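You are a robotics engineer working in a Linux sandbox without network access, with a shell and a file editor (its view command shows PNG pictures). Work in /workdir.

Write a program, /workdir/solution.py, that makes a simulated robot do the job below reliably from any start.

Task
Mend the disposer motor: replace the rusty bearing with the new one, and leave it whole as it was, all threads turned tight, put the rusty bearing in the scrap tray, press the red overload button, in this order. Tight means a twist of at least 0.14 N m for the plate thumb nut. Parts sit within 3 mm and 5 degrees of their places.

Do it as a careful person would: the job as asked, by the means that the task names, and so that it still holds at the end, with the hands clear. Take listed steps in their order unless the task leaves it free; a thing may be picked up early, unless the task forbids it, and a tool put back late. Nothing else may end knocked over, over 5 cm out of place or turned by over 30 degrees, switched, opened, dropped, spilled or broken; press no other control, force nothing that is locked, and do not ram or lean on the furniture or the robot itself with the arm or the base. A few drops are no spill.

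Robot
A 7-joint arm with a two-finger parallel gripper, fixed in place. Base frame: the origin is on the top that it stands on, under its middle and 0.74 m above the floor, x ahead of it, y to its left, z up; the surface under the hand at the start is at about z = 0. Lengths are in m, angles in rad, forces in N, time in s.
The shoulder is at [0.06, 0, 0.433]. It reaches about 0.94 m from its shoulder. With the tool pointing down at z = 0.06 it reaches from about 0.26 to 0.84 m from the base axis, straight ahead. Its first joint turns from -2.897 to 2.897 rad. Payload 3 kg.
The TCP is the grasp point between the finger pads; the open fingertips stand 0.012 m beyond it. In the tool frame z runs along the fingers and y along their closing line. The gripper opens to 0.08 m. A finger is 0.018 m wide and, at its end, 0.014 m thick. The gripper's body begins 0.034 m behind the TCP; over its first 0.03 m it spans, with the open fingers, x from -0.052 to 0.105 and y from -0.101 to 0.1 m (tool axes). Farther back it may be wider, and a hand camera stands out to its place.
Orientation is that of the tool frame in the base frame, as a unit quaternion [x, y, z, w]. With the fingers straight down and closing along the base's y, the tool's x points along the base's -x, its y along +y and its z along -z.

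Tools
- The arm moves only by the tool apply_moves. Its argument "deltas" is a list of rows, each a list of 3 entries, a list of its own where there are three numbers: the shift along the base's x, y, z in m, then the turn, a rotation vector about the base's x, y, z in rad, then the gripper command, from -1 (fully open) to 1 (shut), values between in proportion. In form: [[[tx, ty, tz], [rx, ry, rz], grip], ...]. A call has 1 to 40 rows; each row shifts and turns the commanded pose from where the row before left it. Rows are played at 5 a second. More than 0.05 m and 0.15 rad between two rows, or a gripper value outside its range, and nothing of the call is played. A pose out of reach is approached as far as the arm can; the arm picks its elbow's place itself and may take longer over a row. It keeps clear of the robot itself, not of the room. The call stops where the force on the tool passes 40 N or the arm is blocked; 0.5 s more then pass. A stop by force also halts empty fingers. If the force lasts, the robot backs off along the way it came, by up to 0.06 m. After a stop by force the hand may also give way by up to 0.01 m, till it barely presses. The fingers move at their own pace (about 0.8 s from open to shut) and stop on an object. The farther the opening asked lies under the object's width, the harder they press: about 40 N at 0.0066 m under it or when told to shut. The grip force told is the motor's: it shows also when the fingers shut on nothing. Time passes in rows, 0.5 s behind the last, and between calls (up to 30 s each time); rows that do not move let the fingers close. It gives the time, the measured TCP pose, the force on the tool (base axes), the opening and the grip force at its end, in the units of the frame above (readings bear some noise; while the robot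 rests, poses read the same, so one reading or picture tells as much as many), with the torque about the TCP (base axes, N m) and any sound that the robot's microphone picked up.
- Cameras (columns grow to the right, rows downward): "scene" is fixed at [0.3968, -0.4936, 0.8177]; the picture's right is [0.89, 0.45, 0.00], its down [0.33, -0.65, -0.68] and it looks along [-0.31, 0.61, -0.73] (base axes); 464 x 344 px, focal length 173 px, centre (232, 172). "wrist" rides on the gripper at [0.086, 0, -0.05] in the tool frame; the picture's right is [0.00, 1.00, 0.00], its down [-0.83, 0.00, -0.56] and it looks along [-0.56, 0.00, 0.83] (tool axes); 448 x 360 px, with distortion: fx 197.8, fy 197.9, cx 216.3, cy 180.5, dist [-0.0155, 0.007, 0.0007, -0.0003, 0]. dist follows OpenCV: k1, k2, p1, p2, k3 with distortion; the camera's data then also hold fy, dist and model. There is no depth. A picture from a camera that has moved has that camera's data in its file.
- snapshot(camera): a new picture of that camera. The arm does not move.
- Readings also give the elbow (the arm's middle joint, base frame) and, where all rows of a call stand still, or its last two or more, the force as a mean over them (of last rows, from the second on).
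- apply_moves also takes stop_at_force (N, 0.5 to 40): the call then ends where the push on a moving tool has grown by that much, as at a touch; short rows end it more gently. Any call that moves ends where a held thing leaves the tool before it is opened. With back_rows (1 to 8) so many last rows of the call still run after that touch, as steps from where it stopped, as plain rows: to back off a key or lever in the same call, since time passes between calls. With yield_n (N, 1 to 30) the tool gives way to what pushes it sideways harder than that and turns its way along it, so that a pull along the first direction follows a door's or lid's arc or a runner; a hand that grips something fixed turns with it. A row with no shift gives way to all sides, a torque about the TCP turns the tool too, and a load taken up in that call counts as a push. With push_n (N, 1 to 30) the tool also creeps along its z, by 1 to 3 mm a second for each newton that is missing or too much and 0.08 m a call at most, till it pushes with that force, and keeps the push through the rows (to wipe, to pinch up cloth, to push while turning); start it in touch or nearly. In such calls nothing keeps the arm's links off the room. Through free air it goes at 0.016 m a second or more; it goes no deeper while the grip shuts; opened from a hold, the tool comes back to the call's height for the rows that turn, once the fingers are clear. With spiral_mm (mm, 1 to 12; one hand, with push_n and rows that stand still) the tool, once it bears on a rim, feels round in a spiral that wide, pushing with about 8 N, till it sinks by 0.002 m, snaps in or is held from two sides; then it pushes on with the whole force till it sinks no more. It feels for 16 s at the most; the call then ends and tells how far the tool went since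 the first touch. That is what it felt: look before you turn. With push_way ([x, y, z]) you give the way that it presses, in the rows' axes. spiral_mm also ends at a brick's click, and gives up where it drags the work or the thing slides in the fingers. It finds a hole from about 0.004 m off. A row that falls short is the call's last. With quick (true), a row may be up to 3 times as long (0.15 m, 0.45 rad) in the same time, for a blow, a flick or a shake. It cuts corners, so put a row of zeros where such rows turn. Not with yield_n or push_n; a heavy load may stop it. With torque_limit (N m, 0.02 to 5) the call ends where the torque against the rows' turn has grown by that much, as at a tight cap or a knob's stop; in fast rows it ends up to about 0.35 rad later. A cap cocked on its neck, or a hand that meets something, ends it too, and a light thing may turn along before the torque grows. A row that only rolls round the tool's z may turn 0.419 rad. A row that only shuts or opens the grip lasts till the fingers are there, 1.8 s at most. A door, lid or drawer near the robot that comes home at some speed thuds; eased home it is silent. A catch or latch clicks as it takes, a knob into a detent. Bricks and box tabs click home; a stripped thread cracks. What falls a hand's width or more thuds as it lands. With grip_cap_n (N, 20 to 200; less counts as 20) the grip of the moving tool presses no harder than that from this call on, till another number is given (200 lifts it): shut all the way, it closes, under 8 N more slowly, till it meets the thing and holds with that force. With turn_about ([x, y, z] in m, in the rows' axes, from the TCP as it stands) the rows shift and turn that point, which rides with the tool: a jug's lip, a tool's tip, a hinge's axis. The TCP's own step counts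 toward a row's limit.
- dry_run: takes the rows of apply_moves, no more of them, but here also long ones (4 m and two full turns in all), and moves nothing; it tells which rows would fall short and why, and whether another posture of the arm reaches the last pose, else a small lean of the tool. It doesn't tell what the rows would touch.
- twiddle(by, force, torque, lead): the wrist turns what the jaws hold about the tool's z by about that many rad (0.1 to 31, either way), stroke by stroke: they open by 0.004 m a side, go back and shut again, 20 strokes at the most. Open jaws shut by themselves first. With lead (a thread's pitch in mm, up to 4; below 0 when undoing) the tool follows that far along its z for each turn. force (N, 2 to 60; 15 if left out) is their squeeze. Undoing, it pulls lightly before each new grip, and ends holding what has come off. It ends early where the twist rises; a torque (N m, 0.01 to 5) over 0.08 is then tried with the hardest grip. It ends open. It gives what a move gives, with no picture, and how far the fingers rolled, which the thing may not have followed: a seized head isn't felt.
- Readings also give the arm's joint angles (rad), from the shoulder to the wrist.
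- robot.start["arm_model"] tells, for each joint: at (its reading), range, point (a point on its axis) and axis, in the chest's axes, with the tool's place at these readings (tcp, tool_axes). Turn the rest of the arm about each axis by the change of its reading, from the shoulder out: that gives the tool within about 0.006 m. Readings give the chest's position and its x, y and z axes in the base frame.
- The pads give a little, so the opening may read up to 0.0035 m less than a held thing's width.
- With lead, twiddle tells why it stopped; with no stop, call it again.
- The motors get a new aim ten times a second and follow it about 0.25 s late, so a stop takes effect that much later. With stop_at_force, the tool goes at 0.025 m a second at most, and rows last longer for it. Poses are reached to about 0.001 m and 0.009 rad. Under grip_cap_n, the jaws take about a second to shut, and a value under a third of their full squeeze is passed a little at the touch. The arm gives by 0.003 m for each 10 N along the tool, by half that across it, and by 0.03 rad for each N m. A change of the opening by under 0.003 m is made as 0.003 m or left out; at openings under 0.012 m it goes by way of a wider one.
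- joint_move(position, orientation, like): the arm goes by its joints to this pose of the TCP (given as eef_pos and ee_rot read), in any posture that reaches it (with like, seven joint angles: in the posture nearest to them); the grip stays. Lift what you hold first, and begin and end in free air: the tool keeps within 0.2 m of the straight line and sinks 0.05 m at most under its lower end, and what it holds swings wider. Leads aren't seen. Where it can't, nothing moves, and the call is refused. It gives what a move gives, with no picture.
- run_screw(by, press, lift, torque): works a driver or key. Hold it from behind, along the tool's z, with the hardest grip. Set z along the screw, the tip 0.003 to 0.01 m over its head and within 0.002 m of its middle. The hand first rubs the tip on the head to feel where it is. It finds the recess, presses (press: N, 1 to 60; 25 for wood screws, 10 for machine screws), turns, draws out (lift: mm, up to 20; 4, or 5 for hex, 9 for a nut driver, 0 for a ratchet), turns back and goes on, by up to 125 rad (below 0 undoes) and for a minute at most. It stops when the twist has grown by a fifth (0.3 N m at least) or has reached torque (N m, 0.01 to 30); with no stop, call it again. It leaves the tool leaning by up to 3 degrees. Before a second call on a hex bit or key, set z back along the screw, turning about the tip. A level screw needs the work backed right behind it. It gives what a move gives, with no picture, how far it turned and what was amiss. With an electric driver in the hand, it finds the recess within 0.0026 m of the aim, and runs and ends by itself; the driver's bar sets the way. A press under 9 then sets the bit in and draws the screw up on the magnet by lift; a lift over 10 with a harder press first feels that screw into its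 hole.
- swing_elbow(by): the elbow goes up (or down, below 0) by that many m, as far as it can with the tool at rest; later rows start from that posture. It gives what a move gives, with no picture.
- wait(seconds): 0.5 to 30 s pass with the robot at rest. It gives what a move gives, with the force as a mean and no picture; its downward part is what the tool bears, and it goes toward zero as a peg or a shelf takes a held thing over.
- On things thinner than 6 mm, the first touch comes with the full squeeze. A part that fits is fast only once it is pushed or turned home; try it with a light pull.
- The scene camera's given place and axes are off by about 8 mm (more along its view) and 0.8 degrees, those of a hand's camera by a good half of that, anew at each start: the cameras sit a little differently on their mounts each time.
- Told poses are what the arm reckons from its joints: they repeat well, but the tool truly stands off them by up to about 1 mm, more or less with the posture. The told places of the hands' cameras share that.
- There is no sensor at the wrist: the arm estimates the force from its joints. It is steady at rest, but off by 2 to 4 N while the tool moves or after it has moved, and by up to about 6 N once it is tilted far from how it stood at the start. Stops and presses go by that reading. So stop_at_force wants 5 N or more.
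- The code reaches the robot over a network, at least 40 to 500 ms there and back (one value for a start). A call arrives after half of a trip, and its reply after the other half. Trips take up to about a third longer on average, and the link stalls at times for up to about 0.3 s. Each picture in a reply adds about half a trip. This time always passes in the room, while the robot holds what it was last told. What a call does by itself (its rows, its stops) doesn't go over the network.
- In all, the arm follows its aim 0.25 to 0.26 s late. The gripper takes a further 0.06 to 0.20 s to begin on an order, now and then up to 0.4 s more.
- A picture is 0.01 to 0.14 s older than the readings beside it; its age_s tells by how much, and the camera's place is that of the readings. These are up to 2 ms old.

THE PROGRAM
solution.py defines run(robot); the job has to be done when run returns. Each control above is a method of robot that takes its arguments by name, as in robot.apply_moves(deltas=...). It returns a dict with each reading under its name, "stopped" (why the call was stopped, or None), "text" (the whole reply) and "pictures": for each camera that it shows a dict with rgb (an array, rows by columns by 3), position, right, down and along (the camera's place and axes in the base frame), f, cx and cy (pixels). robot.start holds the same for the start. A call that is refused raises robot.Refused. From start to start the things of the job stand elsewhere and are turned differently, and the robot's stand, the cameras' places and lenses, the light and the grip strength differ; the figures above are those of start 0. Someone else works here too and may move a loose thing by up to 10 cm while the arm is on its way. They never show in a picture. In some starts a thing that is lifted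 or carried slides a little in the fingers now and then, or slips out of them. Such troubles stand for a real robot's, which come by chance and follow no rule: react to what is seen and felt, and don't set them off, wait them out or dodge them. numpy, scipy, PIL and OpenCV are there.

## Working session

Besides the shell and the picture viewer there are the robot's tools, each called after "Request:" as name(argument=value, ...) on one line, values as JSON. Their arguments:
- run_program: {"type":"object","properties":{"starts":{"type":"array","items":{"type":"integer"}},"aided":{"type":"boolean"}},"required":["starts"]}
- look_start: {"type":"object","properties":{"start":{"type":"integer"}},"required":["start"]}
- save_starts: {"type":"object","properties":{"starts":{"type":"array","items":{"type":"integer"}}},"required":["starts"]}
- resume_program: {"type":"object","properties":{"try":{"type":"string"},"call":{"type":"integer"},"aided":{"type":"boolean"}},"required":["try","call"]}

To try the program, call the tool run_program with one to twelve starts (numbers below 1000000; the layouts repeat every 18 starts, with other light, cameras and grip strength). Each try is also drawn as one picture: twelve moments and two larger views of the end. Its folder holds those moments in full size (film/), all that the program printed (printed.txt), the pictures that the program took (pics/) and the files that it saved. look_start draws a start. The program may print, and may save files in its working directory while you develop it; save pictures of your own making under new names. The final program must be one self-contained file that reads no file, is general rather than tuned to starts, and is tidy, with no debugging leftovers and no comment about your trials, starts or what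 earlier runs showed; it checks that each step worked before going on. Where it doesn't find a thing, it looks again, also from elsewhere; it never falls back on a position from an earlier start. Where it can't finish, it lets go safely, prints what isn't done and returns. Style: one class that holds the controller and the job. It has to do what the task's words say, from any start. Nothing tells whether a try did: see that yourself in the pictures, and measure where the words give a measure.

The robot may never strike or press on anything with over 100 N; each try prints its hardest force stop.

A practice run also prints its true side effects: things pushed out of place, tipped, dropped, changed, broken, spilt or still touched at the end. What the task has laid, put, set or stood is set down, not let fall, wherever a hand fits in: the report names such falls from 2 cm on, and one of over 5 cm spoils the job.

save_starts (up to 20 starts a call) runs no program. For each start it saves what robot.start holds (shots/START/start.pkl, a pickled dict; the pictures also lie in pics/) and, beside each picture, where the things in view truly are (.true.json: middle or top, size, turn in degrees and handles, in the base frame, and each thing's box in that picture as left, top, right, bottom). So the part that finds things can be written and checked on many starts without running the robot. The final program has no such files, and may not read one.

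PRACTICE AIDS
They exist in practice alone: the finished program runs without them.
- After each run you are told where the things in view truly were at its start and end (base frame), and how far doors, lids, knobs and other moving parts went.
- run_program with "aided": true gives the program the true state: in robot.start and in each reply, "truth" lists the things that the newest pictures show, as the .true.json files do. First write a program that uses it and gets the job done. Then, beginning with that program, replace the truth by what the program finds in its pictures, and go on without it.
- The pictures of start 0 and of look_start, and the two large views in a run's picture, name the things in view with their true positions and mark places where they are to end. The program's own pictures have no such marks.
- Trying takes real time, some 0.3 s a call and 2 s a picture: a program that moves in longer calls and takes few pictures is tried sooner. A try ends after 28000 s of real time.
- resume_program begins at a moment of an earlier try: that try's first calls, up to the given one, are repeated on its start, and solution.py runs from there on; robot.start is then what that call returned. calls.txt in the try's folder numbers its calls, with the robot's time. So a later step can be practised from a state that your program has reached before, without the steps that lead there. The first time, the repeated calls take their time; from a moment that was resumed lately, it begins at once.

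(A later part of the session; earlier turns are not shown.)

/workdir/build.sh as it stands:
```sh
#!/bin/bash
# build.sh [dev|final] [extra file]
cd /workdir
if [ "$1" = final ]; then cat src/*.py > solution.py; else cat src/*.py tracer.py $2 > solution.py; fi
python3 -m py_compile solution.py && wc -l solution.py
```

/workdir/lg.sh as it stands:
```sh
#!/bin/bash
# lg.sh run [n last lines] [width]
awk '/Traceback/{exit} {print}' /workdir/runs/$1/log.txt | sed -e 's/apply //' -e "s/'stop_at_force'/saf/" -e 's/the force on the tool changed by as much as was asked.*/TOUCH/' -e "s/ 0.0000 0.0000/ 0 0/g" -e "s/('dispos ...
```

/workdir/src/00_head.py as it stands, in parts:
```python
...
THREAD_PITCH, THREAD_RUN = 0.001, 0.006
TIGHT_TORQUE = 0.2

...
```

```bash
cd /workdir && ./lg.sh 017_start16 22 260; grep -ho 'gap=0.02[0-9]*' runs/017_start3/log.txt | sort | uniq -c | sort -rn | head -5; for r in runs/012_*; do echo $r $(grep -c . $r/log.txt); done
```

```text
  #91 t=157 n=2  p=[0.1263 0.3386 0.1735] f=[-0.6,0.7,-0.6] tz=-0.05 gap=0.0288 j=[1.1,0.1,0.3,2.9,-0.1,0.2,1.0]
  #92 t=159 n=4  p=[0.1265 0.3389 0.1743] f=[-1.1,0.7,1.1] tz=-0.14 gap=0.0205 j=[1.1,0.1,0.3,2.9,-0.1,0.2,1.0]
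  #93 t=162 n=13  p=[0.1271 0.3394 0.1745] f=[1.0,1.8,0.0] tz=-0.12 gap=0.0205 j=[0.5,0.1,0.8,2.9,-0.4,0.2,-2.7]
  #94 snap (mot, [0.173, 0.391, 0.083], 48.0) ('new bearing', [-0.028, 0.307, 0.01], 62.0) (pl, [0.173, 0.391, 0.16], 48.0) (nut, [0.127, 0.339, 0.166], -41.0) (nut, [0.219, 0.442, 0.16], 48.0)   ('e bearing tray', [-0.028, 0.307, 0.006], 62.0) ('scrap tray', 
  R stroke 3.93 [0.1271, 0.3394, 0.1745] [1.0, 1.8, 0.0] -0.12 37.2 [('motor', 48.0, [0.173, 0.391, 0.083]), ('b nut', -41.0, [0.127, 0.339, 0.166]), ('b nut', 48.0, [0.219, 0.442, 0.16])]
  #95 t=164 n=3  p=[0.1261 0.3393 0.1735] f=[1.3,1.5,-0.3] tz=-0.07 gap=0.0295 j=[0.5,0.1,0.8,2.9,-0.4,0.2,-2.7]
  #96 t=167 n=13  p=[0.1269 0.3388 0.1744] f=[-0.5,0.7,-0.6] tz=0.03 gap=0.0295 j=[1.1,0.1,0.3,2.9,-0.1,0.2,1.0]
  #97 t=168 n=2  p=[0.1268 0.3388 0.1743] f=[-0.5,0.6,-0.6] tz=0.03 gap=0.0295 j=[1.1,0.1,0.3,2.9,-0.1,0.2,1.0]
  #98 t=170 n=4  p=[0.1269 0.3388 0.1742] f=[-0.9,0.7,-0.6] tz=0.04 gap=0.0205 j=[1.1,0.1,0.3,2.9,-0.1,0.2,1.0]
  #99 t=174 n=13  p=[0.1268 0.3395 0.1743] f=[0.7,0.1,0.0] tz=0.02 gap=0.0205 j=[0.5,0.1,0.8,2.9,-0.4,0.2,-2.7]
  #100 snap (mot, [0.173, 0.391, 0.083], 48.0) ('new bearing', [-0.028, 0.307, 0.01], 62.0) (pl, [0.173, 0.391, 0.16], 48.0) (nut, [0.127, 0.339, 0.166], -178.0) (nut, [0.219, 0.442, 0.16], 48.0)   ('e bearing tray', [-0.028, 0.307, 0.006], 62.0) ('scrap tray'
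  R stroke 3.89 [0.1268, 0.3395, 0.1743] [0.7, 0.1, 0.0] 0.02 36.9 [('motor', 48.0, [0.173, 0.391, 0.083]), ('b nut', -178.0, [0.127, 0.339, 0.166]), ('b nut', 48.0, [0.219, 0.442, 0.16])]
  #101 t=176 n=10 {saf: 8} p=[0.1268 0.3391 0.1822] f=[0.3,0.6,-0.8] tz=-0.28 gap=0.0205 j=[0.4,0.1,0.9,2.9,-0.2,0.2,-2.8]
 #102 t=178 n=4  p=[0.1268 0.3392 0.1822] f=[0.3,0.5,-0.8] tz=-0.28 gap=0.0205 j=[0.4,0.1,0.9,2.9,-0.2,0.2,-2.8]
 #103 t=179 n=3 {saf: 20} p=[0.1268 0.3395 0.1897] f=[-0.8,-0.2,-0.4] tz=-0.28 gap=0.0205 j=[0.4,0.0,0.9,2.9,-0.0,0.2,-3.0]
 #104 t=180 n=2  p=[0.1269 0.3386 0.2145] f=[-0.7,0.9,-0.5] tz=-0.20 gap=0.0205 j=[0.6,-0.1,0.9,2.9,0.3,0.4,-3.2]
 > set_down
  #105 dry every row is in reach
  #106 t=186 n=27  p=[0.3659 0.3104 0.2145] f=[-0.4,0.3,-0.4] tz=-0.17 gap=0.0 j=[0.2,0.1,0.6,2.6,-0.2,0.4,-0.9] heard: thud stopped in row 27: the held thing left the tool; the commanded pose is now the measured one
  !! go_down RuntimeError('the nut slipped out of the fingers')
  !! set_down RuntimeError('the nut slipped out of the fingers')
 !! take_off RuntimeError('the nut slipped out of the fingers')
     31 gap=0.0211
     20 gap=0.0203
     18 gap=0.0293
     18 gap=0.0289
     15 gap=0.0296
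runs/012_start10 211
runs/012_start11 506
runs/012_start13 290
runs/012_start14 678
runs/012_start16 536
runs/012_start2 229
runs/012_start3 489
runs/012_start5 573
```

```bash
cd /workdir && sed -i 's/^TIGHT_TORQUE = 0.2$/TIGHT_TORQUE = 0.18/' src/00_head.py && ./build.sh dev && nproc
```

```text
1308 solution.py
2
```

Request:
run_program(starts=[0,1,2,4,5,6,10,11,12,13,14,16], aided=true)

```text
start 0: the program ran to its end; ended at 1123 s after 670 calls; force stops 0; side effects: none; picture: runs/018_start0/film.png
truly, at the start (base frame, m): jammed disposer motor middle [0.482, 0.182, 0.083], turned -43.0 degrees; new bearing middle [0.244, 0.137, 0.01], turned -11.0 degrees; motor end plate middle [0.482, 0.182, 0.16], turned -43.0 degrees; plate thumb nut middle [0.432, 0.228, 0.16], turned -43.0 degrees; plate thumb nut middle [0.533, 0.135, 0.16], turned -43.0 degrees; jam scrap top [0.708, 0.22, 0.004], turned 19.0 degrees; red overload button middle [0.469, 0.123, 0.153], slid to -0.0 (shut 0.0, open 0.004); grinding chamber leaflet middle [0.615, 0.578, 0.813], turned 0.0 degrees
truly, at the end (base frame, m): jammed disposer motor middle [0.484, 0.181, 0.083], turned -44.0 degrees; motor end plate middle [0.483, 0.182, 0.16], turned -44.0 degrees; plate thumb nut middle [0.434, 0.228, 0.16], turned 164.0 degrees; plate thumb nut middle [0.534, 0.133, 0.16], turned -21.0 degrees; rusty bearing middle [0.708, 0.218, 0.01], turned -51.0 degrees; jam scrap top [0.708, 0.22, 0.004], turned 19.0 degrees; red overload button middle [0.469, 0.122, 0.153], slid to -0.0 (shut 0.0, open 0.004); spare bearing tray middle [0.244, 0.137, 0.006], turned -11.0 degrees; scrap tray middle [0.708, 0.22, 0.011], turned 19.0 degrees
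truly, parts that move: red overload button slides from 0 (shut) to 4 (open) mm: -0 at the start, -0 to 3.3 on the way, -0 at the end
The motor is mended, the rusty bearing is scrapped and the button is pressed.

start 1: the program ran to its end; ended at 54 s after 39 calls; force stops 0; side effects: none; picture: runs/018_start1/film.png
truly, at the start (base frame, m): jammed disposer motor middle [0.46, 0.064, 0.083], turned -6.0 degrees; new bearing middle [0.256, 0.088, 0.01], turned 1.0 degrees; motor end plate middle [0.46, 0.064, 0.16], turned -6.0 degrees; plate thumb nut middle [0.391, 0.071, 0.16], turned -6.0 degrees; plate thumb nut middle [0.528, 0.057, 0.16], turned -6.0 degrees; jam scrap top [0.665, 0.113, 0.004], turned -21.0 degrees; red overload button middle [0.484, 0.009, 0.153], slid to -0.0 (shut 0.0, open 0.004)
truly, at the end (base frame, m): jammed disposer motor middle [0.46, 0.064, 0.083], turned -6.0 degrees; new bearing middle [0.256, 0.088, 0.01], turned 1.0 degrees; motor end plate middle [0.46, 0.064, 0.16], turned -6.0 degrees; plate thumb nut middle [0.391, 0.071, 0.16], turned -6.0 degrees; plate thumb nut middle [0.528, 0.057, 0.16], turned -6.0 degrees; jam scrap top [0.665, 0.113, 0.004], turned -21.0 degrees; red overload button middle [0.484, 0.009, 0.153], slid to -0.0 (shut 0.0, open 0.004); spare bearing tray middle [0.256, 0.088, 0.006], turned 1.0 degrees; blue work t-shirt middle [0.402, 0.377, 0.04], its own corners (two of the hem, then the upper outer ends) [[0.392, 0.26, 0.002], [0.383, 0.388, 0.002], [0.506, 0.276, 0.002], [0.331, 0.304, 0.001]], the middle of its top edge [0.426, 0.51, 0.005], 13% lying open
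truly, parts that move: red overload button slides from 0 (shut) to 4 (open) mm: -0 at the start, -0 to -0 on the way, -0 at the end
Stopped because it found no way there; nothing moved. Not done: take off the nut; take off the nut; take off the plate; take off the collar; take off the rusty bearing; fit the new bearing; fit the collar; fit the plate; fit the nut; fit the nut; put the rusty bearing in the scrap tray; press the overload button

start 2: the program ran to its end; ended at 1187 s after 592 calls; force stops 0; side effects: none; picture: runs/018_start2/film.png
truly, at the start (base frame, m): jammed disposer motor middle [0.272, 0.494, 0.083], turned 55.0 degrees; new bearing middle [0.057, 0.248, 0.01], turned 36.0 degrees; motor end plate middle [0.272, 0.494, 0.16], turned 55.0 degrees; plate thumb nut middle [0.232, 0.438, 0.16], turned 55.0 degrees; plate thumb nut middle [0.312, 0.55, 0.16], turned 55.0 degrees; jam scrap top [0.371, 0.698, 0.004], turned 66.0 degrees
truly, at the end (base frame, m): jammed disposer motor middle [0.272, 0.494, 0.083], turned 54.0 degrees; motor end plate middle [0.273, 0.494, 0.16], turned 54.0 degrees; plate thumb nut middle [0.232, 0.438, 0.16], turned -62.0 degrees; plate thumb nut middle [0.312, 0.55, 0.16], turned -33.0 degrees; rusty bearing middle [0.37, 0.696, 0.01], turned -6.0 degrees; jam scrap top [0.371, 0.698, 0.004], turned 66.0 degrees; red overload button middle [0.332, 0.488, 0.153], slid to -0.0 (shut 0.0, open 0.004); scrap tray middle [0.371, 0.698, 0.011], turned 66.0 degrees
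truly, parts that move: red overload button slides from 0 (shut) to 4 (open) mm: -0 at the start, -0 to 3.1 on the way, -0 at the end
The motor is mended, the rusty bearing is scrapped and the button is pressed.

start 4: the program ran to its end; ended at 1034 s after 593 calls; force stops 0; side effects: none; picture: runs/018_start4/film.png
truly, at the start (base frame, m): jammed disposer motor middle [0.183, 0.42, 0.083], turned 59.0 degrees; new bearing middle [-0.057, 0.262, 0.01], turned 17.0 degrees; motor end plate middle [0.183, 0.42, 0.16], turned 59.0 degrees; plate thumb nut middle [0.148, 0.361, 0.16], turned 59.0 degrees; plate thumb nut middle [0.219, 0.479, 0.16], turned 59.0 degrees; jam scrap top [0.348, 0.56, 0.004], turned 64.0 degrees; blue work t-shirt middle [-0.159, 0.515, 0.04], its own corners (two of the hem, then the upper outer ends) [[-0.084, 0.425, 0.002], [-0.18, 0.51, 0.002], [-0.015, 0.518, 0.002], [-0.158, 0.414, 0.001]], the middle of its top edge [-0.237, 0.626, 0.005], 13% lying open; grinding chamber leaflet middle [-0.081, 0.738, 0.813], turned 45.0 degrees
truly, at the end (base frame, m): jammed disposer motor middle [0.184, 0.42, 0.083], turned 59.0 degrees; motor end plate middle [0.183, 0.421, 0.16], turned 59.0 degrees; plate thumb nut middle [0.148, 0.361, 0.16], turned 11.0 degrees; plate thumb nut middle [0.219, 0.479, 0.16], turned 158.0 degrees; rusty bearing middle [0.347, 0.56, 0.01], turned -6.0 degrees; jam scrap top [0.348, 0.56, 0.004], turned 64.0 degrees; red overload button middle [0.244, 0.419, 0.153], slid to -0.0 (shut 0.0, open 0.004); scrap tray middle [0.348, 0.56, 0.011], turned 64.0 degrees
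truly, parts that move: red overload button slides from 0 (shut) to 4 (open) mm: -0 at the start, -0 to 3.3 on the way, -0 at the end
The motor is mended, the rusty bearing is scrapped and the button is pressed.

start 5: the program ran to its end; ended at 1103 s after 579 calls; force stops 0; side effects: none; picture: runs/018_start5/film.png
truly, at the start (base frame, m): jammed disposer motor middle [0.251, 0.47, 0.083], turned 54.0 degrees; new bearing middle [0.061, 0.25, 0.01], turned 56.0 degrees; motor end plate middle [0.251, 0.47, 0.16], turned 54.0 degrees; plate thumb nut middle [0.211, 0.414, 0.16], turned 54.0 degrees; plate thumb nut middle [0.292, 0.526, 0.16], turned 54.0 degrees; jam scrap top [0.419, 0.623, 0.004], turned 36.0 degrees; red overload button middle [0.311, 0.464, 0.153], slid to -0.0 (shut 0.0, open 0.004)
truly, at the end (base frame, m): jammed disposer motor middle [0.251, 0.471, 0.083], turned 53.0 degrees; motor end plate middle [0.251, 0.472, 0.16], turned 53.0 degrees; plate thumb nut middle [0.21, 0.416, 0.16], turned -30.0 degrees; plate thumb nut middle [0.293, 0.526, 0.16], turned -51.0 degrees; rusty bearing middle [0.42, 0.624, 0.01], turned -12.0 degrees; jam scrap top [0.419, 0.623, 0.004], turned 36.0 degrees; red overload button middle [0.311, 0.464, 0.153], slid to -0.0 (shut 0.0, open 0.004); scrap tray middle [0.419, 0.623, 0.011], turned 36.0 degrees
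truly, parts that move: red overload button slides from 0 (shut) to 4 (open) mm: -0 at the start, -0 to 3.1 on the way, -0 at the end
The motor is mended, the rusty bearing is scrapped and the button is pressed.

start 6: the program ran to its end; ended at 1200 s after 679 calls; force stops 1, the hardest at 40 N; side effects: none; picture: runs/018_start6/film.png
truly, at the start (base frame, m): jammed disposer motor middle [0.174, 0.466, 0.083], turned -14.0 degrees; new bearing middle [0.044, 0.246, 0.01], turned 24.0 degrees; motor end plate middle [0.174, 0.466, 0.16], turned -14.0 degrees; plate thumb nut middle [0.107, 0.482, 0.16], turned -14.0 degrees; plate thumb nut middle [0.242, 0.45, 0.16], turned -14.0 degrees; jam scrap top [0.364, 0.692, 0.004], turned 55.0 degrees; grinding chamber leaflet middle [-0.01, 0.809, 0.813], turned 45.0 degrees
truly, at the end (base frame, m): jammed disposer motor middle [0.173, 0.463, 0.083], turned -15.0 degrees; motor end plate middle [0.173, 0.464, 0.16], turned -15.0 degrees; plate thumb nut middle [0.107, 0.481, 0.16], turned -83.0 degrees; plate thumb nut middle [0.24, 0.446, 0.16], turned -172.0 degrees; rusty bearing middle [0.364, 0.691, 0.01], turned -5.0 degrees; jam scrap top [0.364, 0.692, 0.004], turned 55.0 degrees; red overload button middle [0.189, 0.405, 0.153], slid to -0.0 (shut 0.0, open 0.004); spare bearing tray middle [0.044, 0.246, 0.006], turned 24.0 degrees; blue work t-shirt middle [-0.089, 0.586, 0.04], its own corners (two of the hem, then the upper outer ends) [[-0.013, 0.496, 0.002], [-0.11, 0.58, 0.002], [0.056, 0.588, 0.002], [-0.087, 0.484, 0.001]], the middle of its top edge [-0.166, 0.697, 0.005], 13% lying open
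truly, parts that move: red overload button slides from 0 (shut) to 4 (open) mm: -0 at the start, -0 to 0.8 on the way, -0 at the end
The motor is mended, the rusty bearing is scrapped and the button is pressed.

start 10: the program ran to its end; ended at 409 s after 206 calls; force stops 0; side effects: jam collar is still touched; picture: runs/018_start10/film.png
truly, at the start (base frame, m): jammed disposer motor middle [0.399, 0.15, 0.083], turned -6.0 degrees; new bearing middle [0.204, 0.156, 0.01], turned -4.0 degrees; motor end plate middle [0.399, 0.15, 0.16], turned -6.0 degrees; plate thumb nut middle [0.33, 0.157, 0.16], turned -6.0 degrees; plate thumb nut middle [0.467, 0.143, 0.16], turned -6.0 degrees; jam scrap top [0.629, 0.212, 0.004], turned -47.0 degrees; red overload button middle [0.423, 0.095, 0.153], slid to -0.0 (shut 0.0, open 0.004)
truly, at the end (base frame, m): jammed disposer motor middle [0.399, 0.15, 0.083], turned -6.0 degrees; new bearing middle [0.204, 0.156, 0.01], turned -4.0 degrees; bronze collar middle [0.399, 0.15, 0.208], turned -6.0 degrees; motor end plate middle [0.382, -0.041, 0.01], turned 46.0 degrees; rusty bearing middle [0.399, 0.15, 0.132], turned -6.0 degrees; jam scrap top [0.629, 0.212, 0.004], turned -47.0 degrees; red overload button middle [0.423, 0.095, 0.153], slid to -0.0 (shut 0.0, open 0.004); spare bearing tray middle [0.204, 0.156, 0.006], turned -4.0 degrees; scrap tray middle [0.629, 0.212, 0.011], turned -47.0 degrees; blue work t-shirt middle [0.352, 0.427, 0.04], its own corners (two of the hem, then the upper outer ends) [[0.342, 0.31, 0.002], [0.333, 0.438, 0.002], [0.456, 0.326, 0.002], [0.281, 0.354, 0.001]], the middle of its top edge [0.376, 0.56, 0.005], 13% lying open; disposer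 motor leaflet middle [0.718, 0.423, 0.133], turned 2.0 degrees
truly, parts that move: red overload button slides from 0 (shut) to 4 (open) mm: -0 at the start, -0 to -0 on the way, -0 at the end
Stopped because the hand finds no way down to the place. Not done: take off the collar; take off the rusty bearing; fit the new bearing; fit the collar; fit the plate; fit the nut; fit the nut; put the rusty bearing in the scrap tray; press the overload button

start 11: the program ran to its end; ended at 1129 s after 605 calls; force stops 0; side effects: none; picture: runs/018_start11/film.png
truly, at the start (base frame, m): jammed disposer motor middle [0.276, 0.47, 0.083], turned 65.0 degrees; new bearing middle [-0.009, 0.279, 0.01], turned 51.0 degrees; motor end plate middle [0.276, 0.47, 0.16], turned 65.0 degrees; plate thumb nut middle [0.246, 0.408, 0.16], turned 65.0 degrees; plate thumb nut middle [0.306, 0.532, 0.16], turned 65.0 degrees; jam scrap top [0.432, 0.621, 0.004], turned 45.0 degrees
truly, at the end (base frame, m): jammed disposer motor middle [0.275, 0.469, 0.083], turned 65.0 degrees; motor end plate middle [0.276, 0.47, 0.16], turned 65.0 degrees; plate thumb nut middle [0.246, 0.407, 0.16], turned 15.0 degrees; plate thumb nut middle [0.305, 0.531, 0.16], turned 171.0 degrees; rusty bearing middle [0.431, 0.622, 0.01], turned -11.0 degrees; jam scrap top [0.432, 0.621, 0.004], turned 45.0 degrees; red overload button middle [0.335, 0.474, 0.153], slid to -0.0 (shut 0.0, open 0.004); scrap tray middle [0.432, 0.621, 0.011], turned 45.0 degrees
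truly, parts that move: red overload button slides from 0 (shut) to 4 (open) mm: -0 at the start, -0 to 3.9 on the way, -0 at the end
The motor is mended, the rusty bearing is scrapped and the button is pressed.

start 12: the program ran to its end; ended at 1208 s after 628 calls; force stops 0; side effects: none; picture: runs/018_start12/film.png
truly, at the start (base frame, m): jammed disposer motor middle [0.493, 0.15, 0.083], turned -37.0 degrees; new bearing middle [0.204, 0.082, 0.01], turned -17.0 degrees; motor end plate middle [0.493, 0.15, 0.16], turned -37.0 degrees; plate thumb nut middle [0.438, 0.191, 0.16], turned -37.0 degrees; plate thumb nut middle [0.548, 0.108, 0.16], turned -37.0 degrees; jam scrap top [0.77, 0.13, 0.004], turned 36.0 degrees; red overload button middle [0.486, 0.09, 0.153], slid to -0.0 (shut 0.0, open 0.004)
truly, at the end (base frame, m): jammed disposer motor middle [0.494, 0.149, 0.083], turned -37.0 degrees; motor end plate middle [0.495, 0.15, 0.16], turned -37.0 degrees; plate thumb nut middle [0.439, 0.191, 0.16], turned -160.0 degrees; plate thumb nut middle [0.549, 0.108, 0.16], turned 18.0 degrees; rusty bearing middle [0.771, 0.13, 0.01], turned -57.0 degrees; jam scrap top [0.77, 0.13, 0.004], turned 36.0 degrees; red overload button middle [0.487, 0.09, 0.153], slid to -0.0 (shut 0.0, open 0.004); spare bearing tray middle [0.204, 0.082, 0.006], turned -17.0 degrees; scrap tray middle [0.77, 0.13, 0.011], turned 36.0 degrees
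truly, parts that move: red overload button slides from 0 (shut) to 4 (open) mm: -0 at the start, -0 to 3.1 on the way, -0 at the end
The motor is mended, the rusty bearing is scrapped and the button is pressed.

start 13: the program ran to its end; ended at 1274 s after 608 calls; force stops 0; side effects: none; picture: runs/018_start13/film.png
truly, at the start (base frame, m): jammed disposer motor middle [0.407, 0.145, 0.083], turned 2.0 degrees; new bearing middle [0.198, 0.175, 0.01], turned 3.0 degrees; motor end plate middle [0.407, 0.145, 0.16], turned 2.0 degrees; plate thumb nut middle [0.338, 0.143, 0.16], turned 2.0 degrees; plate thumb nut middle [0.476, 0.148, 0.16], turned 2.0 degrees; jam scrap top [0.65, 0.169, 0.004], turned 8.0 degrees; red overload button middle [0.438, 0.095, 0.153], slid to -0.0 (shut 0.0, open 0.004); grinding chamber leaflet middle [0.465, 0.579, 0.813], turned 0.0 degrees
truly, at the end (base frame, m): jammed disposer motor middle [0.406, 0.144, 0.083], turned 2.0 degrees; motor end plate middle [0.407, 0.144, 0.16], turned 2.0 degrees; plate thumb nut middle [0.337, 0.142, 0.16], turned -85.0 degrees; plate thumb nut middle [0.475, 0.147, 0.16], turned -80.0 degrees; rusty bearing middle [0.651, 0.17, 0.01], turned -39.0 degrees; jam scrap top [0.65, 0.169, 0.004], turned 8.0 degrees; red overload button middle [0.438, 0.093, 0.153], slid to -0.0 (shut 0.0, open 0.004); scrap tray middle [0.65, 0.169, 0.011], turned 8.0 degrees; spare bearing tray middle [0.198, 0.175, 0.006], turned 3.0 degrees
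truly, parts that move: red overload button slides from 0 (shut) to 4 (open) mm: -0 at the start, -0 to 3.2 on the way, -0 at the end
The motor is mended, the rusty bearing is scrapped and the button is pressed.

start 14: the program ran to its end; ended at 1040 s after 617 calls; force stops 0; side effects: none; picture: runs/018_start14/film.png
truly, at the start (base frame, m): jammed disposer motor middle [0.516, 0.197, 0.083], turned 19.0 degrees; new bearing middle [0.191, 0.181, 0.01], turned 28.0 degrees; motor end plate middle [0.516, 0.197, 0.16], turned 19.0 degrees; plate thumb nut middle [0.451, 0.174, 0.16], turned 19.0 degrees; plate thumb nut middle [0.582, 0.22, 0.16], turned 19.0 degrees; jam scrap top [0.774, 0.2, 0.004], turned -38.0 degrees; red overload button middle [0.562, 0.158, 0.153], slid to -0.0 (shut 0.0, open 0.004)
truly, at the end (base frame, m): jammed disposer motor middle [0.517, 0.196, 0.083], turned 19.0 degrees; motor end plate middle [0.517, 0.197, 0.16], turned 18.0 degrees; plate thumb nut middle [0.452, 0.174, 0.16], turned -75.0 degrees; plate thumb nut middle [0.582, 0.219, 0.16], turned 117.0 degrees; rusty bearing middle [0.776, 0.199, 0.01], turned -56.0 degrees; jam scrap top [0.774, 0.2, 0.004], turned -38.0 degrees; red overload button middle [0.562, 0.157, 0.153], slid to -0.0 (shut 0.0, open 0.004); scrap tray middle [0.774, 0.2, 0.011], turned -38.0 degrees; disposer motor leaflet middle [0.742, 0.468, 0.133], turned 1.0 degrees
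truly, parts that move: red overload button slides from 0 (shut) to 4 (open) mm: -0 at the start, -0 to 3.1 on the way, -0 at the end
The motor is mended, the rusty bearing is scrapped and the button is pressed.

start 16: the program ran to its end; ended at 616 s after 359 calls; force stops 0; side effects: none; picture: runs/018_start16/film.png
truly, at the start (base frame, m): jammed disposer motor middle [0.173, 0.391, 0.083], turned 48.0 degrees; new bearing middle [-0.028, 0.307, 0.01], turned 62.0 degrees; motor end plate middle [0.173, 0.391, 0.16], turned 48.0 degrees; plate thumb nut middle [0.127, 0.34, 0.16], turned 48.0 degrees; plate thumb nut middle [0.219, 0.442, 0.16], turned 48.0 degrees; jam scrap top [0.326, 0.572, 0.004], turned 31.0 degrees; red overload button middle [0.232, 0.378, 0.153], slid to -0.0 (shut 0.0, open 0.004)
truly, at the end (base frame, m): jammed disposer motor middle [0.173, 0.391, 0.083], turned 48.0 degrees; new bearing middle [0.173, 0.391, 0.132], turned -16.0 degrees; bronze collar middle [0.188, 0.37, 0.118], turned 140.0 degrees; motor end plate middle [0.397, 0.43, 0.01], turned 103.0 degrees; plate thumb nut middle [0.334, 0.247, 0.006], turned -138.0 degrees; rusty bearing middle [0.43, 0.317, 0.006], turned -26.0 degrees; jam scrap top [0.326, 0.572, 0.004], turned 31.0 degrees; red overload button middle [0.232, 0.378, 0.153], slid to -0.0 (shut 0.0, open 0.004); blue work t-shirt middle [-0.124, 0.551, 0.04], its own corners (two of the hem, then the upper outer ends) [[-0.048, 0.461, 0.002], [-0.145, 0.545, 0.002], [0.02, 0.553, 0.002], [-0.122, 0.449, 0.001]], the middle of its top edge [-0.202, 0.662, 0.005], 13% lying open; spare bearing tray middle [-0.028, 0.307, 0.006], turned 62.0 degrees; disposer motor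 leaflet middle [0.132, 0.811, 0.133], turned 32.0 degrees
truly, parts that move: red overload button slides from 0 (shut) to 4 (open) mm: -0 at the start, -0 to -0 on the way, -0 at the end
Stopped because the collar was not found. Not done: fit the collar; fit the plate; fit the nut; fit the nut; put the rusty bearing in the scrap tray; press the overload button
```

```bash
cd /workdir; echo == 1; ./lg.sh 018_start1 32 250; echo == 6; grep -n -E '!!|stopped in row.*(40|blocked)|heard' runs/018_start6/log.txt | cut -c1-260 | head -20;  ./lg.sh 018_start6 24 250
```

```text
== 1
  fit (view11) d= [-0.8, -0.6, -0.1, 1.2, -3.7, 5.0] 0.71
  #12 t=21 n=9  p=[0.4566 0.0675 0.2140] f=[0.1,1.0,0.0] tz=-0.03 gap=0.08 j=[-0.2,0.0,0.4,2.7,-0.0,0.4,-0.8]
  #13 snap (mot, [0.46, 0.064, 0.083], -6.0) ('new bearing', [0.256, 0.088, 0.01], 1.0) (pl, [0.46, 0.064, 0.16], -6.0) (nut, [0.391, 0.071, 0.16], -6.0) (nut, [0.528, 0.057, 0.16], -6.0)   ('e bearing tray', [0.256, 0.088, 0.006], 1.0) ('scrap tray'
  sightings view13 ((0.5638,[0.4560 0.0645 -0.0010 -0.1008 0 0]))
  fit (view13) d= [-0.3, -1.0, -0.1, -1.6, -6.4, 1.7] 0.65
  #14 t=24 n=9  p=[0.4479 0.1080 0.2300] f=[0.0,0.9,-0.1] tz=-0.17 gap=0.08 j=[-0.1,-0.0,0.4,2.7,0.0,0.4,-1.8]
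  #15 snap (mot, [0.46, 0.064, 0.083], -6.0) ('new bearing', [0.256, 0.088, 0.01], 1.0) (pl, [0.46, 0.064, 0.16], -6.0) (nut, [0.391, 0.071, 0.16], -6.0) (nut, [0.528, 0.057, 0.16], -6.0)   ('e bearing tray', [0.256, 0.088, 0.006], 1.0) ('scrap tray'
  sightings view15 ((0.7747,[0.4576 0.0609 -0.0010 -0.1011 0 0]))
  fit (view15) d= [0.2, -1.3, -0.1, -0.5, -8.6, -1.0] 0.82
  #16 t=27 n=9  p=[0.4641 0.0152 0.2497] f=[1.7,1.3,1.2] tz=-0.09 gap=0.08 j=[-0.2,-0.1,0.2,2.7,0.0,0.5,-3.2]
  #17 snap (mot, [0.46, 0.064, 0.083], -6.0) ('new bearing', [0.256, 0.088, 0.01], 1.0) (pl, [0.46, 0.064, 0.16], -6.0) (nut, [0.391, 0.071, 0.16], -6.0) (nut, [0.528, 0.057, 0.16], -6.0)   ('e bearing tray', [0.256, 0.088, 0.006], 1.0) ('scrap tray'
  sightings view17 ((0.7816,[0.4610 0.0611 -0.0013 -0.1014 0 0]))
  fit (view17) d= [-0.1, -0.0, -0.0, -0.0, -0.3, 0.8] 0.78
  fit (view9,view11,view13,view15,view17) d= [-0.3, -0.4, 0.0, -0.1, -2.7, 2.1] 0.72
 sightings view3 ((0.3995,[0.2515 0.0880 0.0010 0 0 0.0000]))
 sightings view5 ()
 sightings view7 ((0.3686,[0.2534 0.0863 0.0004 0 0 0.0000]))
 > search {name:new bearing,pose:[0.2225 0.0239 0 0 0 0]}
  #18 t=34 n=23  p=[0.3171 0.0371 0.2889] f=[3.1,2.4,1.6] tz=0.07 gap=0.08 j=[-0.8,-0.5,1.0,2.7,0.3,1.3,-0.3]
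  #19 snap (mot, [0.46, 0.064, 0.083], -6.0) ('new bearing', [0.256, 0.088, 0.01], 1.0) (pl, [0.46, 0.064, 0.16], -6.0) (nut, [0.391, 0.071, 0.16], -6.0)   ('e bearing tray', [0.256, 0.088, 0.006], 1.0)
  sightings view19 ((0.609,[0.2552 0.0884 0.0007 0 0 0.0000]))
#20 t=40 n=9  p=[0.3172 0.0373 0.2894] f=[1.8,0.0,0.6] tz=0.02 gap=0.08 j=[1.0,-1.2,-1.1,3.0,-1.1,1.2,-0.1]
#21 t=42 n=2  p=[0.3172 0.0372 0.2895] f=[1.8,0.0,0.7] tz=0.02 gap=0.08 j=[1.0,-1.2,-1.1,3.0,-1.1,1.2,-0.1]
#22 t=43 n=2  p=[0.3172 0.0372 0.2895] f=[1.8,0.1,0.6] tz=0.01 gap=0.08 j=[1.0,-1.2,-1.1,3.0,-1.1,1.2,-0.1]
#23 t=45 n=2  p=[0.3172 0.0372 0.2895] f=[1.9,0.0,0.8] tz=0.02 gap=0.08 j=[1.0,-1.2,-1.1,3.0,-1.1,1.2,-0.1]
#24 t=46 n=2  p=[0.3172 0.0372 0.2895] f=[1.8,0.1,0.7] tz=0.02 gap=0.08 j=[1.0,-1.2,-1.1,3.0,-1.1,1.2,-0.1]
#25 t=48 n=2  p=[0.3172 0.0372 0.2895] f=[1.7,0.0,0.6] tz=0.02 gap=0.08 j=[1.0,-1.2,-1.1,3.0,-1.1,1.2,-0.1]
#26 t=49 n=2  p=[0.3172 0.0372 0.2895] f=[1.8,0.0,0.7] tz=0.01 gap=0.08 j=[1.0,-1.2,-1.1,3.0,-1.1,1.2,-0.1]
#27 t=51 n=2  p=[0.3172 0.0372 0.2895] f=[1.7,0.1,0.6] tz=0.01 gap=0.08 j=[1.0,-1.2,-1.1,3.0,-1.1,1.2,-0.1]
#28 t=52 n=2  p=[0.3172 0.0372 0.2895] f=[1.8,0.1,0.6] tz=0.01 gap=0.08 j=[1.0,-1.2,-1.1,3.0,-1.1,1.2,-0.1]
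#29 t=54 n=2  p=[0.3172 0.0372 0.2895] f=[1.8,0.1,0.6] tz=0.00 gap=0.08 j=[1.0,-1.2,-1.1,3.0,-1.1,1.2,-0.1]
mount [-0.0034 0.0016 -0.0039 -0.0027 0.0007 0.0036]
== 6
360:  !! pick RuntimeError('the new bearing could not be taken up')
361: !! put_on RuntimeError('the new bearing could not be taken up')
895: #675 apply t=1194 n=9 {'stop_at_force': 14} p=[0.1910 0.4074 0.1666] f=[0.3,0.3,4.3] tz=0.12 gap=0.0084 j=[0.5,0.3,0.6,2.6,-0.6,0.3,-1.2] heard: click, click, click stopped in row 8: the force on the tool passed its limit at 40 N (the readings are from af
  #661 snap (mot, [0.174, 0.466, 0.083], -14.0) ('new bearing', [0.174, 0.466, 0.132], 42.0) (pl, [0.174, 0.466, 0.16], -14.0) (nut, [0.241, 0.449, 0.16], -171.0) ('rusty bearing', [0.364, 0.691, 0.05], -5.0)  ('scrap tray', [0.364, 0.692, 0.011], 55
  fit (view661) d= [0.4, 0.0, 0.0, 0.0, 0.9, 0.2] 0.53
  < check_hold True [-0.2 -0.4 13.6] [ 0.003 -0.006]
  #662 t=1172 n=2  p=[0.3642 0.6909 0.0375] f=[-0.1,1.0,0.2] tz=0.02 gap=0.0342 j=[1.0,1.3,0.3,1.0,-0.4,0.9,-0.7]
  #663 t=1175 n=11 {saf: 7} p=[0.3640 0.6906 0.0174] f=[-0.3,0.7,1.7] tz=0.02 gap=0.0342 j=[1.0,1.4,0.3,0.9,-0.4,0.9,-0.7] stopped in row 9: TOUCH
  #664 t=1176 n=3  p=[0.3640 0.6906 0.0173] f=[0.0,0.9,1.3] tz=0.03 gap=0.049 j=[1.0,1.4,0.3,0.9,-0.4,0.9,-0.7]
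  #665 t=1179 n=9  p=[0.3648 0.6907 0.2145] f=[-0.9,-0.1,0.8] tz=0.01 gap=0.049 j=[0.9,1.0,0.4,1.2,-0.4,1.0,-0.7]
 #666 t=1181 n=8  p=[0.3422 0.6410 0.2145] f=[-1.2,2.1,-1.2] tz=0.00 gap=0.049 j=[0.9,0.7,0.3,1.6,-0.3,0.9,0.1]
 #667 snap (mot, [0.174, 0.466, 0.083], -14.0) ('new bearing', [0.174, 0.466, 0.132], 42.0) (pl, [0.174, 0.466, 0.16], -14.0) (nut, [0.241, 0.449, 0.16], -171.0) ('rusty bearing', [0.364, 0.691, 0.01], -5.0)  ('scrap tray', [0.364, 0.692, 0.011], 55.
> press_button
 #668 t=1185 n=14  p=[0.1749 0.4654 0.2146] f=[-0.6,0.8,2.7] tz=0.01 gap=0.049 j=[0.5,0.3,0.8,2.5,-0.4,0.5,-1.3]
 #669 snap (mot, [0.174, 0.466, 0.083], -14.0) ('new bearing', [0.174, 0.466, 0.132], 42.0) (pl, [0.174, 0.466, 0.16], -14.0) (nut, [0.107, 0.482, 0.16], -83.0) (nut, [0.241, 0.449, 0.16], -171.0)   ('e bearing tray', [0.044, 0.246, 0.006], 24.0) ('s
 fit (view669) d= [-0.3, 0.1, -0.2, -5.0, 0.0, 0.0] 0.71
 #670 t=1187 n=4  p=[0.1749 0.4654 0.2145] f=[-0.6,0.8,2.7] tz=0.02 gap=0.0 j=[0.5,0.3,0.8,2.5,-0.4,0.5,-1.3]
 #671 t=1189 n=3  p=[0.1906 0.4070 0.1830] f=[-1.2,1.5,1.4] tz=0.06 gap=0.0 j=[0.5,0.3,0.7,2.6,-0.5,0.4,-1.3]
 #672 t=1190 n=2  p=[0.1914 0.4084 0.1830] f=[-1.0,1.0,1.2] tz=0.01 gap=0.0 j=[0.5,0.3,0.7,2.6,-0.5,0.4,-1.3]
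 #673 t=1191 n=2  p=[0.1909 0.4078 0.1828] f=[-0.7,0.9,1.9] tz=0.14 gap=0.0 j=[0.5,0.3,0.7,2.6,-0.5,0.4,-1.3]
 #674 t=1192 n=2  p=[0.1906 0.4077 0.1828] f=[-0.7,0.8,2.4] tz=0.15 gap=0.0 j=[0.5,0.3,0.7,2.6,-0.5,0.4,-1.3]
 #675 t=1194 n=9 {saf: 14} p=[0.1910 0.4074 0.1666] f=[0.3,0.3,4.3] tz=0.12 gap=0.0084 j=[0.5,0.3,0.6,2.6,-0.6,0.3,-1.2] heard: click, click, click stopped in row 8: the force on the tool passed its limit at 40 N (the readings are from after the stop
 #676 t=1195 n=3  p=[0.1911 0.4073 0.2153] f=[0.0,0.6,0.6] tz=0.13 gap=0.0 j=[0.4,0.1,0.9,2.6,-0.3,0.4,-1.5]
#677 t=1197 n=3  p=[0.1911 0.4074 0.2152] f=[-0.1,0.6,0.5] tz=0.12 gap=0.0141 j=[0.4,0.1,0.9,2.6,-0.3,0.4,-1.5]
#678 t=1198 n=3  p=[0.1911 0.4074 0.2152] f=[-0.1,0.5,0.6] tz=0.11 gap=0.0802 j=[0.4,0.1,0.9,2.6,-0.3,0.4,-1.5]
#679 t=1200 n=4  p=[0.1906 0.4073 0.3304] f=[-0.9,0.6,-0.5] tz=0.02 gap=0.0802 j=[0.4,-0.3,0.9,2.6,0.3,0.8,-1.9]
mount [-0.0029 -0.0051 0.0033 -0.0023 -0.0018 -0.0008]
```

```bash
cd /workdir && for s in 0 2 4 5 10 11 12 13 14 16; do echo == $s; grep -n -E '!!|heard|out of reach|blocked' runs/018_start$s/log.txt | grep -v ' dry ' | sed -e 's/j=\[[^]]*\]//' | cut -c1-230 | head -12; done
```

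```text
== 0
390: !! put_on RuntimeError('the collar is not seen on its seat')
441:  > close_on {name:collar,pose:[0.7630 0.0359 -0.0024 0.0000 0.0000 0.0000],not at:([0.7145 0.1175]),blocked:()} view331 0.9 0
477: !! put_on RuntimeError('the collar is not seen on its seat')
900: #666 apply t=1117 n=9 {'stop_at_force': 14} p=[0.4694 0.1236 0.1678] f=[-1.6,1.7,4.1] tz=-0.26 gap=0.0  heard: click stopped in row 9: the force on the tool changed by as much as was asked; the commanded pose now lies on the 
== 2
304:  > close_on {name:new bearing,pose:[0.0571 0.2479 0.0044 0.0000 0.0000 0.0000],blocked:()} view246 1.9 0.55
779: #588 apply t=1180 n=9 {'stop_at_force': 14} p=[0.3317 0.4899 0.1683] f=[-4.0,0.9,4.9] tz=-0.13 gap=0.0  heard: click, click stopped in row 9: the force on the tool changed by as much as was asked; the commanded pose now lies 
== 4
772: #589 apply t=1029 n=9 {'stop_at_force': 14} p=[0.2427 0.4193 0.1679] f=[-2.5,-2.9,4.9] tz=-0.11 gap=0.0  heard: click stopped in row 9: the force on the tool changed by as much as was asked; the commanded pose now lies on the
== 5
760: #575 apply t=1097 n=9 {'stop_at_force': 14} p=[0.3103 0.4657 0.1681] f=[0.0,-0.6,3.8] tz=0.03 gap=0.0  heard: click stopped in row 9: the force on the tool changed by as much as was asked; the commanded pose now lies on the r
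== 10
247:  !! go_down RuntimeError('the hand finds no way down to the place')
248:  !! set_down RuntimeError('the hand finds no way down to the place')
249: !! take_off RuntimeError('the hand finds no way down to the place')
252:  !! go_down RuntimeError('the hand finds no way down to the place')
253:  !! set_down RuntimeError('the hand finds no way down to the place')
254: !! take_off RuntimeError('the hand finds no way down to the place')
257:  !! go_down RuntimeError('the hand finds no way down to the place')
258:  !! set_down RuntimeError('the hand finds no way down to the place')
259: !! take_off RuntimeError('the hand finds no way down to the place')
262:  !! go_down RuntimeError('the hand finds no way down to the place')
263:  !! set_down RuntimeError('the hand finds no way down to the place')
264: !! take_off RuntimeError('the hand finds no way down to the place')
== 11
301:  #248 apply t=472 n=5  p=[-0.0153 0.2926 0.1716] f=[-1.8,-0.2,1.5] tz=0.16 gap=0.049  out of reach, approached as far as the arm can: row 2 (row 2: joint 4 at its end (1 is at the shoulder); short by 0.021 m and 0.0 rad)
302:  !! go_down RuntimeError('the arm was stopped on its way: out of reach')
303:  !! pick RuntimeError('the arm was stopped on its way: out of reach')
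304: !! put_on RuntimeError('the arm was stopped on its way: out of reach')
779: #601 apply t=1123 n=9 {'stop_at_force': 14} p=[0.3351 0.4755 0.1673] f=[-1.6,-3.0,3.4] tz=0.19 gap=0.0  heard: click, click stopped in row 9: the force on the tool changed by as much as was asked; the commanded pose now lies 
== 12
807: #624 apply t=1201 n=9 {'stop_at_force': 14} p=[0.4870 0.0904 0.1684] f=[-0.6,-1.3,2.6] tz=0.28 gap=0.0  heard: click stopped in row 8: the force on the tool changed by as much as was asked; the commanded pose now lies on the 
== 13
195:  #166 apply t=375 n=27  p=[0.4128 -0.0465 0.2158] f=[0.5,0.9,0.2] tz=-0.01 gap=0.0  heard: thud stopped in row 24: the held thing left the tool; the commanded pose is now the measured one
196:  !! go_down RuntimeError('the nut slipped out of the fingers')
197:  !! set_down RuntimeError('the nut slipped out of the fingers')
198: !! take_off RuntimeError('the nut slipped out of the fingers')
287:  #231 apply t=498 n=6  p=[0.2269 0.2164 0.1728] f=[0.1,1.9,-0.4] tz=0.07 gap=0.049  out of reach, approached as far as the arm can: row 2 (row 2: the arm would meet the robot's body; short by 0.007 m and 0.0 rad)
288:  !! go_down RuntimeError('the arm was stopped on its way: out of reach')
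289:  !! pick RuntimeError('the arm was stopped on its way: out of reach')
290: !! put_on RuntimeError('the arm was stopped on its way: out of reach')
323:  #254 apply t=539 n=38  p=[0.1963 0.3269 0.2156] f=[-0.3,0.2,-0.6] tz=-0.16 gap=0.0  heard: thud stopped in row 6: the held thing left the tool; the commanded pose is now the measured one
324:  !! go_down RuntimeError('the new bearing slipped out of the fingers')
325:  !! set_down RuntimeError('the new bearing slipped out of the fingers')
326: !! put_on RuntimeError('the new bearing slipped out of the fingers')
== 14
302:  #251 apply t=435 n=6  p=[0.2104 0.2105 0.1812] f=[-0.1,1.1,0.5] tz=0.23 gap=0.0491  out of reach, approached as far as the arm can: row 2 (row 2: the arm would meet the robot's body; short by 0.006 m and 0.0 rad)
303:  !! go_down RuntimeError('the arm was stopped on its way: out of reach')
304:  !! pick RuntimeError('the arm was stopped on its way: out of reach')
305: !! put_on RuntimeError('the arm was stopped on its way: out of reach')
800: #613 apply t=1035 n=9 {'stop_at_force': 14} p=[0.5621 0.1579 0.1679] f=[-1.2,1.2,2.8] tz=0.04 gap=0.0  heard: click, click stopped in row 9: the force on the tool changed by as much as was asked; the commanded pose now lies o
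== 16
206:  #175 apply t=339 n=9  p=[0.3343 0.2459 0.0800] f=[0.0,-1.0,0.3] tz=0.02 gap=0.0  heard: thud stopped in row 7: the held thing left the tool; the commanded pose is now the measured one
207:  !! go_down RuntimeError('the nut slipped out of the fingers')
208:  !! set_down RuntimeError('the nut slipped out of the fingers')
209: !! take_off RuntimeError('the nut slipped out of the fingers')
260:  !! go_down RuntimeError('the collar slipped out of the fingers')
261:  !! set_down RuntimeError('the collar slipped out of the fingers')
262: !! take_off RuntimeError('the collar slipped out of the fingers')
372:  > search {name:collar,pose:[0.0455 0.6606 -0.0003 0.0000 0.0000 0.0000],blocked:(),not at:([0.0455 0.6606])}
388:   !! search RuntimeError('the collar was not found')
389:  !! pick RuntimeError('the collar was not found')
390: !! put_on RuntimeError('the collar was not found')
401:  > search {name:collar,pose:[0.0455 0.6606 -0.0003 0.0000 0.0000 0.0000],blocked:(),not at:([0.0455 0.6606],[0.0455 0.6606])}
```

```bash
cd /workdir && ./lg.sh 018_start16 10000 300 | sed -n '244,285p' | sed -e 's/j=\[[^]]*\]//'
```

```text
> take_off collar
 #201 t=379 n=3  p=[0.3978 0.4298 0.2151] f=[-1.4,0.8,0.5] tz=-0.06 gap=0.0396 
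 #202 t=382 n=10  p=[0.1745 0.3902 0.2155] f=[0.1,0.1,0.0] tz=-0.02 gap=0.0396 
 #203 snap (mot, [0.173, 0.391, 0.083], 48.0) ('new bearing', [-0.028, 0.307, 0.01], 62.0) ('bronze collar', [0.173, 0.391, 0.143], 48.0) (pl, [0.397, 0.43, 0.01], 103.0) (nut, [0.367, 0.311, 0.006], 31.0) (nut, [0.334, 0.247, 0.006], -138.0) ('rusty bearing', [0.173, 0.391, 0.132], 48.0)   ('e bear
 fit (view203) d= [-0.4, -0.6, -0.2, -1.7, 0.0, 0.0] 0.75
 #204 t=383 n=2  p=[0.1734 0.3897 0.1884] f=[-0.3,-0.5,0.5] tz=-0.07 gap=0.0396 
 #205 t=384 n=2  p=[0.1734 0.3895 0.1874] f=[0.3,0.3,1.3] tz=-0.06 gap=0.0396 
 #206 t=385 n=2  p=[0.1726 0.3906 0.1886] f=[0.1,0.6,-0.4] tz=-0.13 gap=0.0396 
 #207 t=386 n=2  p=[0.1735 0.3898 0.1877] f=[0.2,0.2,-0.9] tz=-0.06 gap=0.0396 
 #208 t=390 n=14 {saf: 8} p=[0.1728 0.3902 0.1513] f=[0.8,1.3,0.7] tz=0.04 gap=0.0396 
 #209 t=391 n=4  p=[0.1728 0.3902 0.1513] f=[0.8,1.4,0.7] tz=0.05 gap=0.0251 
 #210 t=394 n=9 {saf: 20} p=[0.1727 0.3899 0.1907] f=[-0.5,-0.9,-1.3] tz=-0.01 gap=0.0251 
 #211 t=395 n=2  p=[0.1725 0.3902 0.2159] f=[-0.2,-0.3,-1.1] tz=-0.06 gap=0.0251 
 > set_down
  #212 dry every row is in reach
  #213 t=396 n=15  p=[0.2487 0.3683 0.2156] f=[-0.9,-0.2,-1.1] tz=-0.09 gap=0.0  stopped in row 5: the held thing left the tool; the commanded pose is now the measured one
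  !! go_down RuntimeError('the collar slipped out of the fingers')
  !! set_down RuntimeError('the collar slipped out of the fingers')
 !! take_off RuntimeError('the collar slipped out of the fingers')
#214 t=398 n=3  p=[0.2487 0.3683 0.2155] f=[-0.8,-0.2,-0.8] tz=-0.08 gap=0.04 
> search {name:collar,pose:[0.2487 0.3683 0 0 0 0],lost:True}
 #215 t=401 n=13  p=[0.2695 0.4076 0.2899] f=[-1.7,-0.6,0.3] tz=-0.03 gap=0.04 
 #216 snap (mot, [0.173, 0.391, 0.083], 48.0) ('new bearing', [-0.028, 0.307, 0.01], 62.0) ('bronze collar', [0.185, 0.362, 0.131], 129.0, 35) (pl, [0.397, 0.43, 0.01], 103.0) (nut, [0.367, 0.311, 0.006], 31.0) (nut, [0.334, 0.247, 0.006], -138.0) ('rusty bearing', [0.173, 0.391, 0.132], 47.0)   ('s
 sightings view216 ((0.3399,[0.3659 0.3123 -0.0003 0 0 0.0000]),(0.3244,[0.3351 0.2476 0 0 0 0]))
 #217 t=404 n=5  p=[0.3852 0.3702 0.2898] f=[-1.0,-1.6,-0.8] tz=0.08 gap=0.04 
 #218 snap (mot, [0.173, 0.391, 0.083], 48.0) ('new bearing', [-0.028, 0.307, 0.01], 62.0) ('bronze collar', [0.185, 0.362, 0.131], 129.0, 35) (pl, [0.397, 0.43, 0.01], 103.0) (nut, [0.367, 0.311, 0.006], 31.0) (nut, [0.334, 0.247, 0.006], -138.0) ('rusty bearing', [0.173, 0.391, 0.132], 47.0)   ('s
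 sightings view218 ((0.3833,[0.3676 0.3065 -0.0002 0 0 0.0000]),(0.2463,[0.2869 0.3969 -0.0004 0 0 0.0000]))
 #219 t=406 n=8  p=[0.1325 0.2507 0.2901] f=[-0.4,0.7,1.2] tz=-0.18 gap=0.04 
 #220 snap (mot, [0.173, 0.391, 0.083], 48.0) ('new bearing', [-0.028, 0.307, 0.01], 62.0) ('bronze collar', [0.185, 0.362, 0.131], 129.0, 35) (pl, [0.397, 0.43, 0.01], 103.0) (nut, [0.367, 0.311, 0.006], 31.0) (nut, [0.334, 0.247, 0.006], -138.0) ('rusty bearing', [0.173, 0.391, 0.132], 47.0)   ('e
 sightings view220 ((0.328,[0.3314 0.2424 -0.0002 0 0 0.0000]),(0.2136,[0.1732 0.2736 -0.0004 0 0 0.0000]))
 #221 t=409 n=10  p=[0.2328 0.5949 0.2899] f=[-1.7,-0.4,0.9] tz=-0.07 gap=0.04 
 #222 snap (mot, [0.173, 0.391, 0.083], 48.0) ('new bearing', [-0.028, 0.307, 0.01], 62.0) ('bronze collar', [0.185, 0.362, 0.131], 129.0, 35) (pl, [0.397, 0.43, 0.01], 103.0) (nut, [0.367, 0.311, 0.006], 31.0) (nut, [0.334, 0.247, 0.006], -138.0) ('rusty bearing', [0.173, 0.391, 0.132], 47.0)   ('s
 sightings view222 ((0.459,[0.0455 0.6606 -0.0003 0 0 0.0000]),(0.334,[0.1714 0.5049 -0.0003 0 0 0.0000]))
> take_off collar
> take_off bearing
 #223 t=411 n=3  p=[0.2329 0.5948 0.2902] f=[-1.7,-0.4,0.9] tz=-0.08 gap=0.0491 
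 #224 t=414 n=14  p=[0.1726 0.3899 0.2145] f=[0.0,1.2,0.0] tz=-0.01 gap=0.0491 
 #225 snap (mot, [0.173, 0.391, 0.083], 48.0) ('new bearing', [-0.028, 0.307, 0.01], 62.0) ('bronze collar', [0.185, 0.362, 0.131], 129.0, 35) (pl, [0.397, 0.43, 0.01], 103.0) (nut, [0.367, 0.311, 0.006], 31.0) (nut, [0.334, 0.247, 0.006], -138.0) ('rusty bearing', [0.173, 0.391, 0.132], 47.0)   ('e
 fit (view225) d= [-0.2, 0.2, -0.3, 0.1, 0.0, 0.0] 0.75
 #226 t=416 n=2  p=[0.1723 0.3898 0.1875] f=[-0.7,0.4,-0.1] tz=0.11 gap=0.0491 
 #227 t=417 n=2  p=[0.1724 0.3898 0.1875] f=[-0.7,-1.0,0.3] tz=0.13 gap=0.0491 
 #228 t=418 n=2  p=[0.1725 0.3907 0.1885] f=[-0.1,-0.4,0.2] tz=0.04 gap=0.0491 
```

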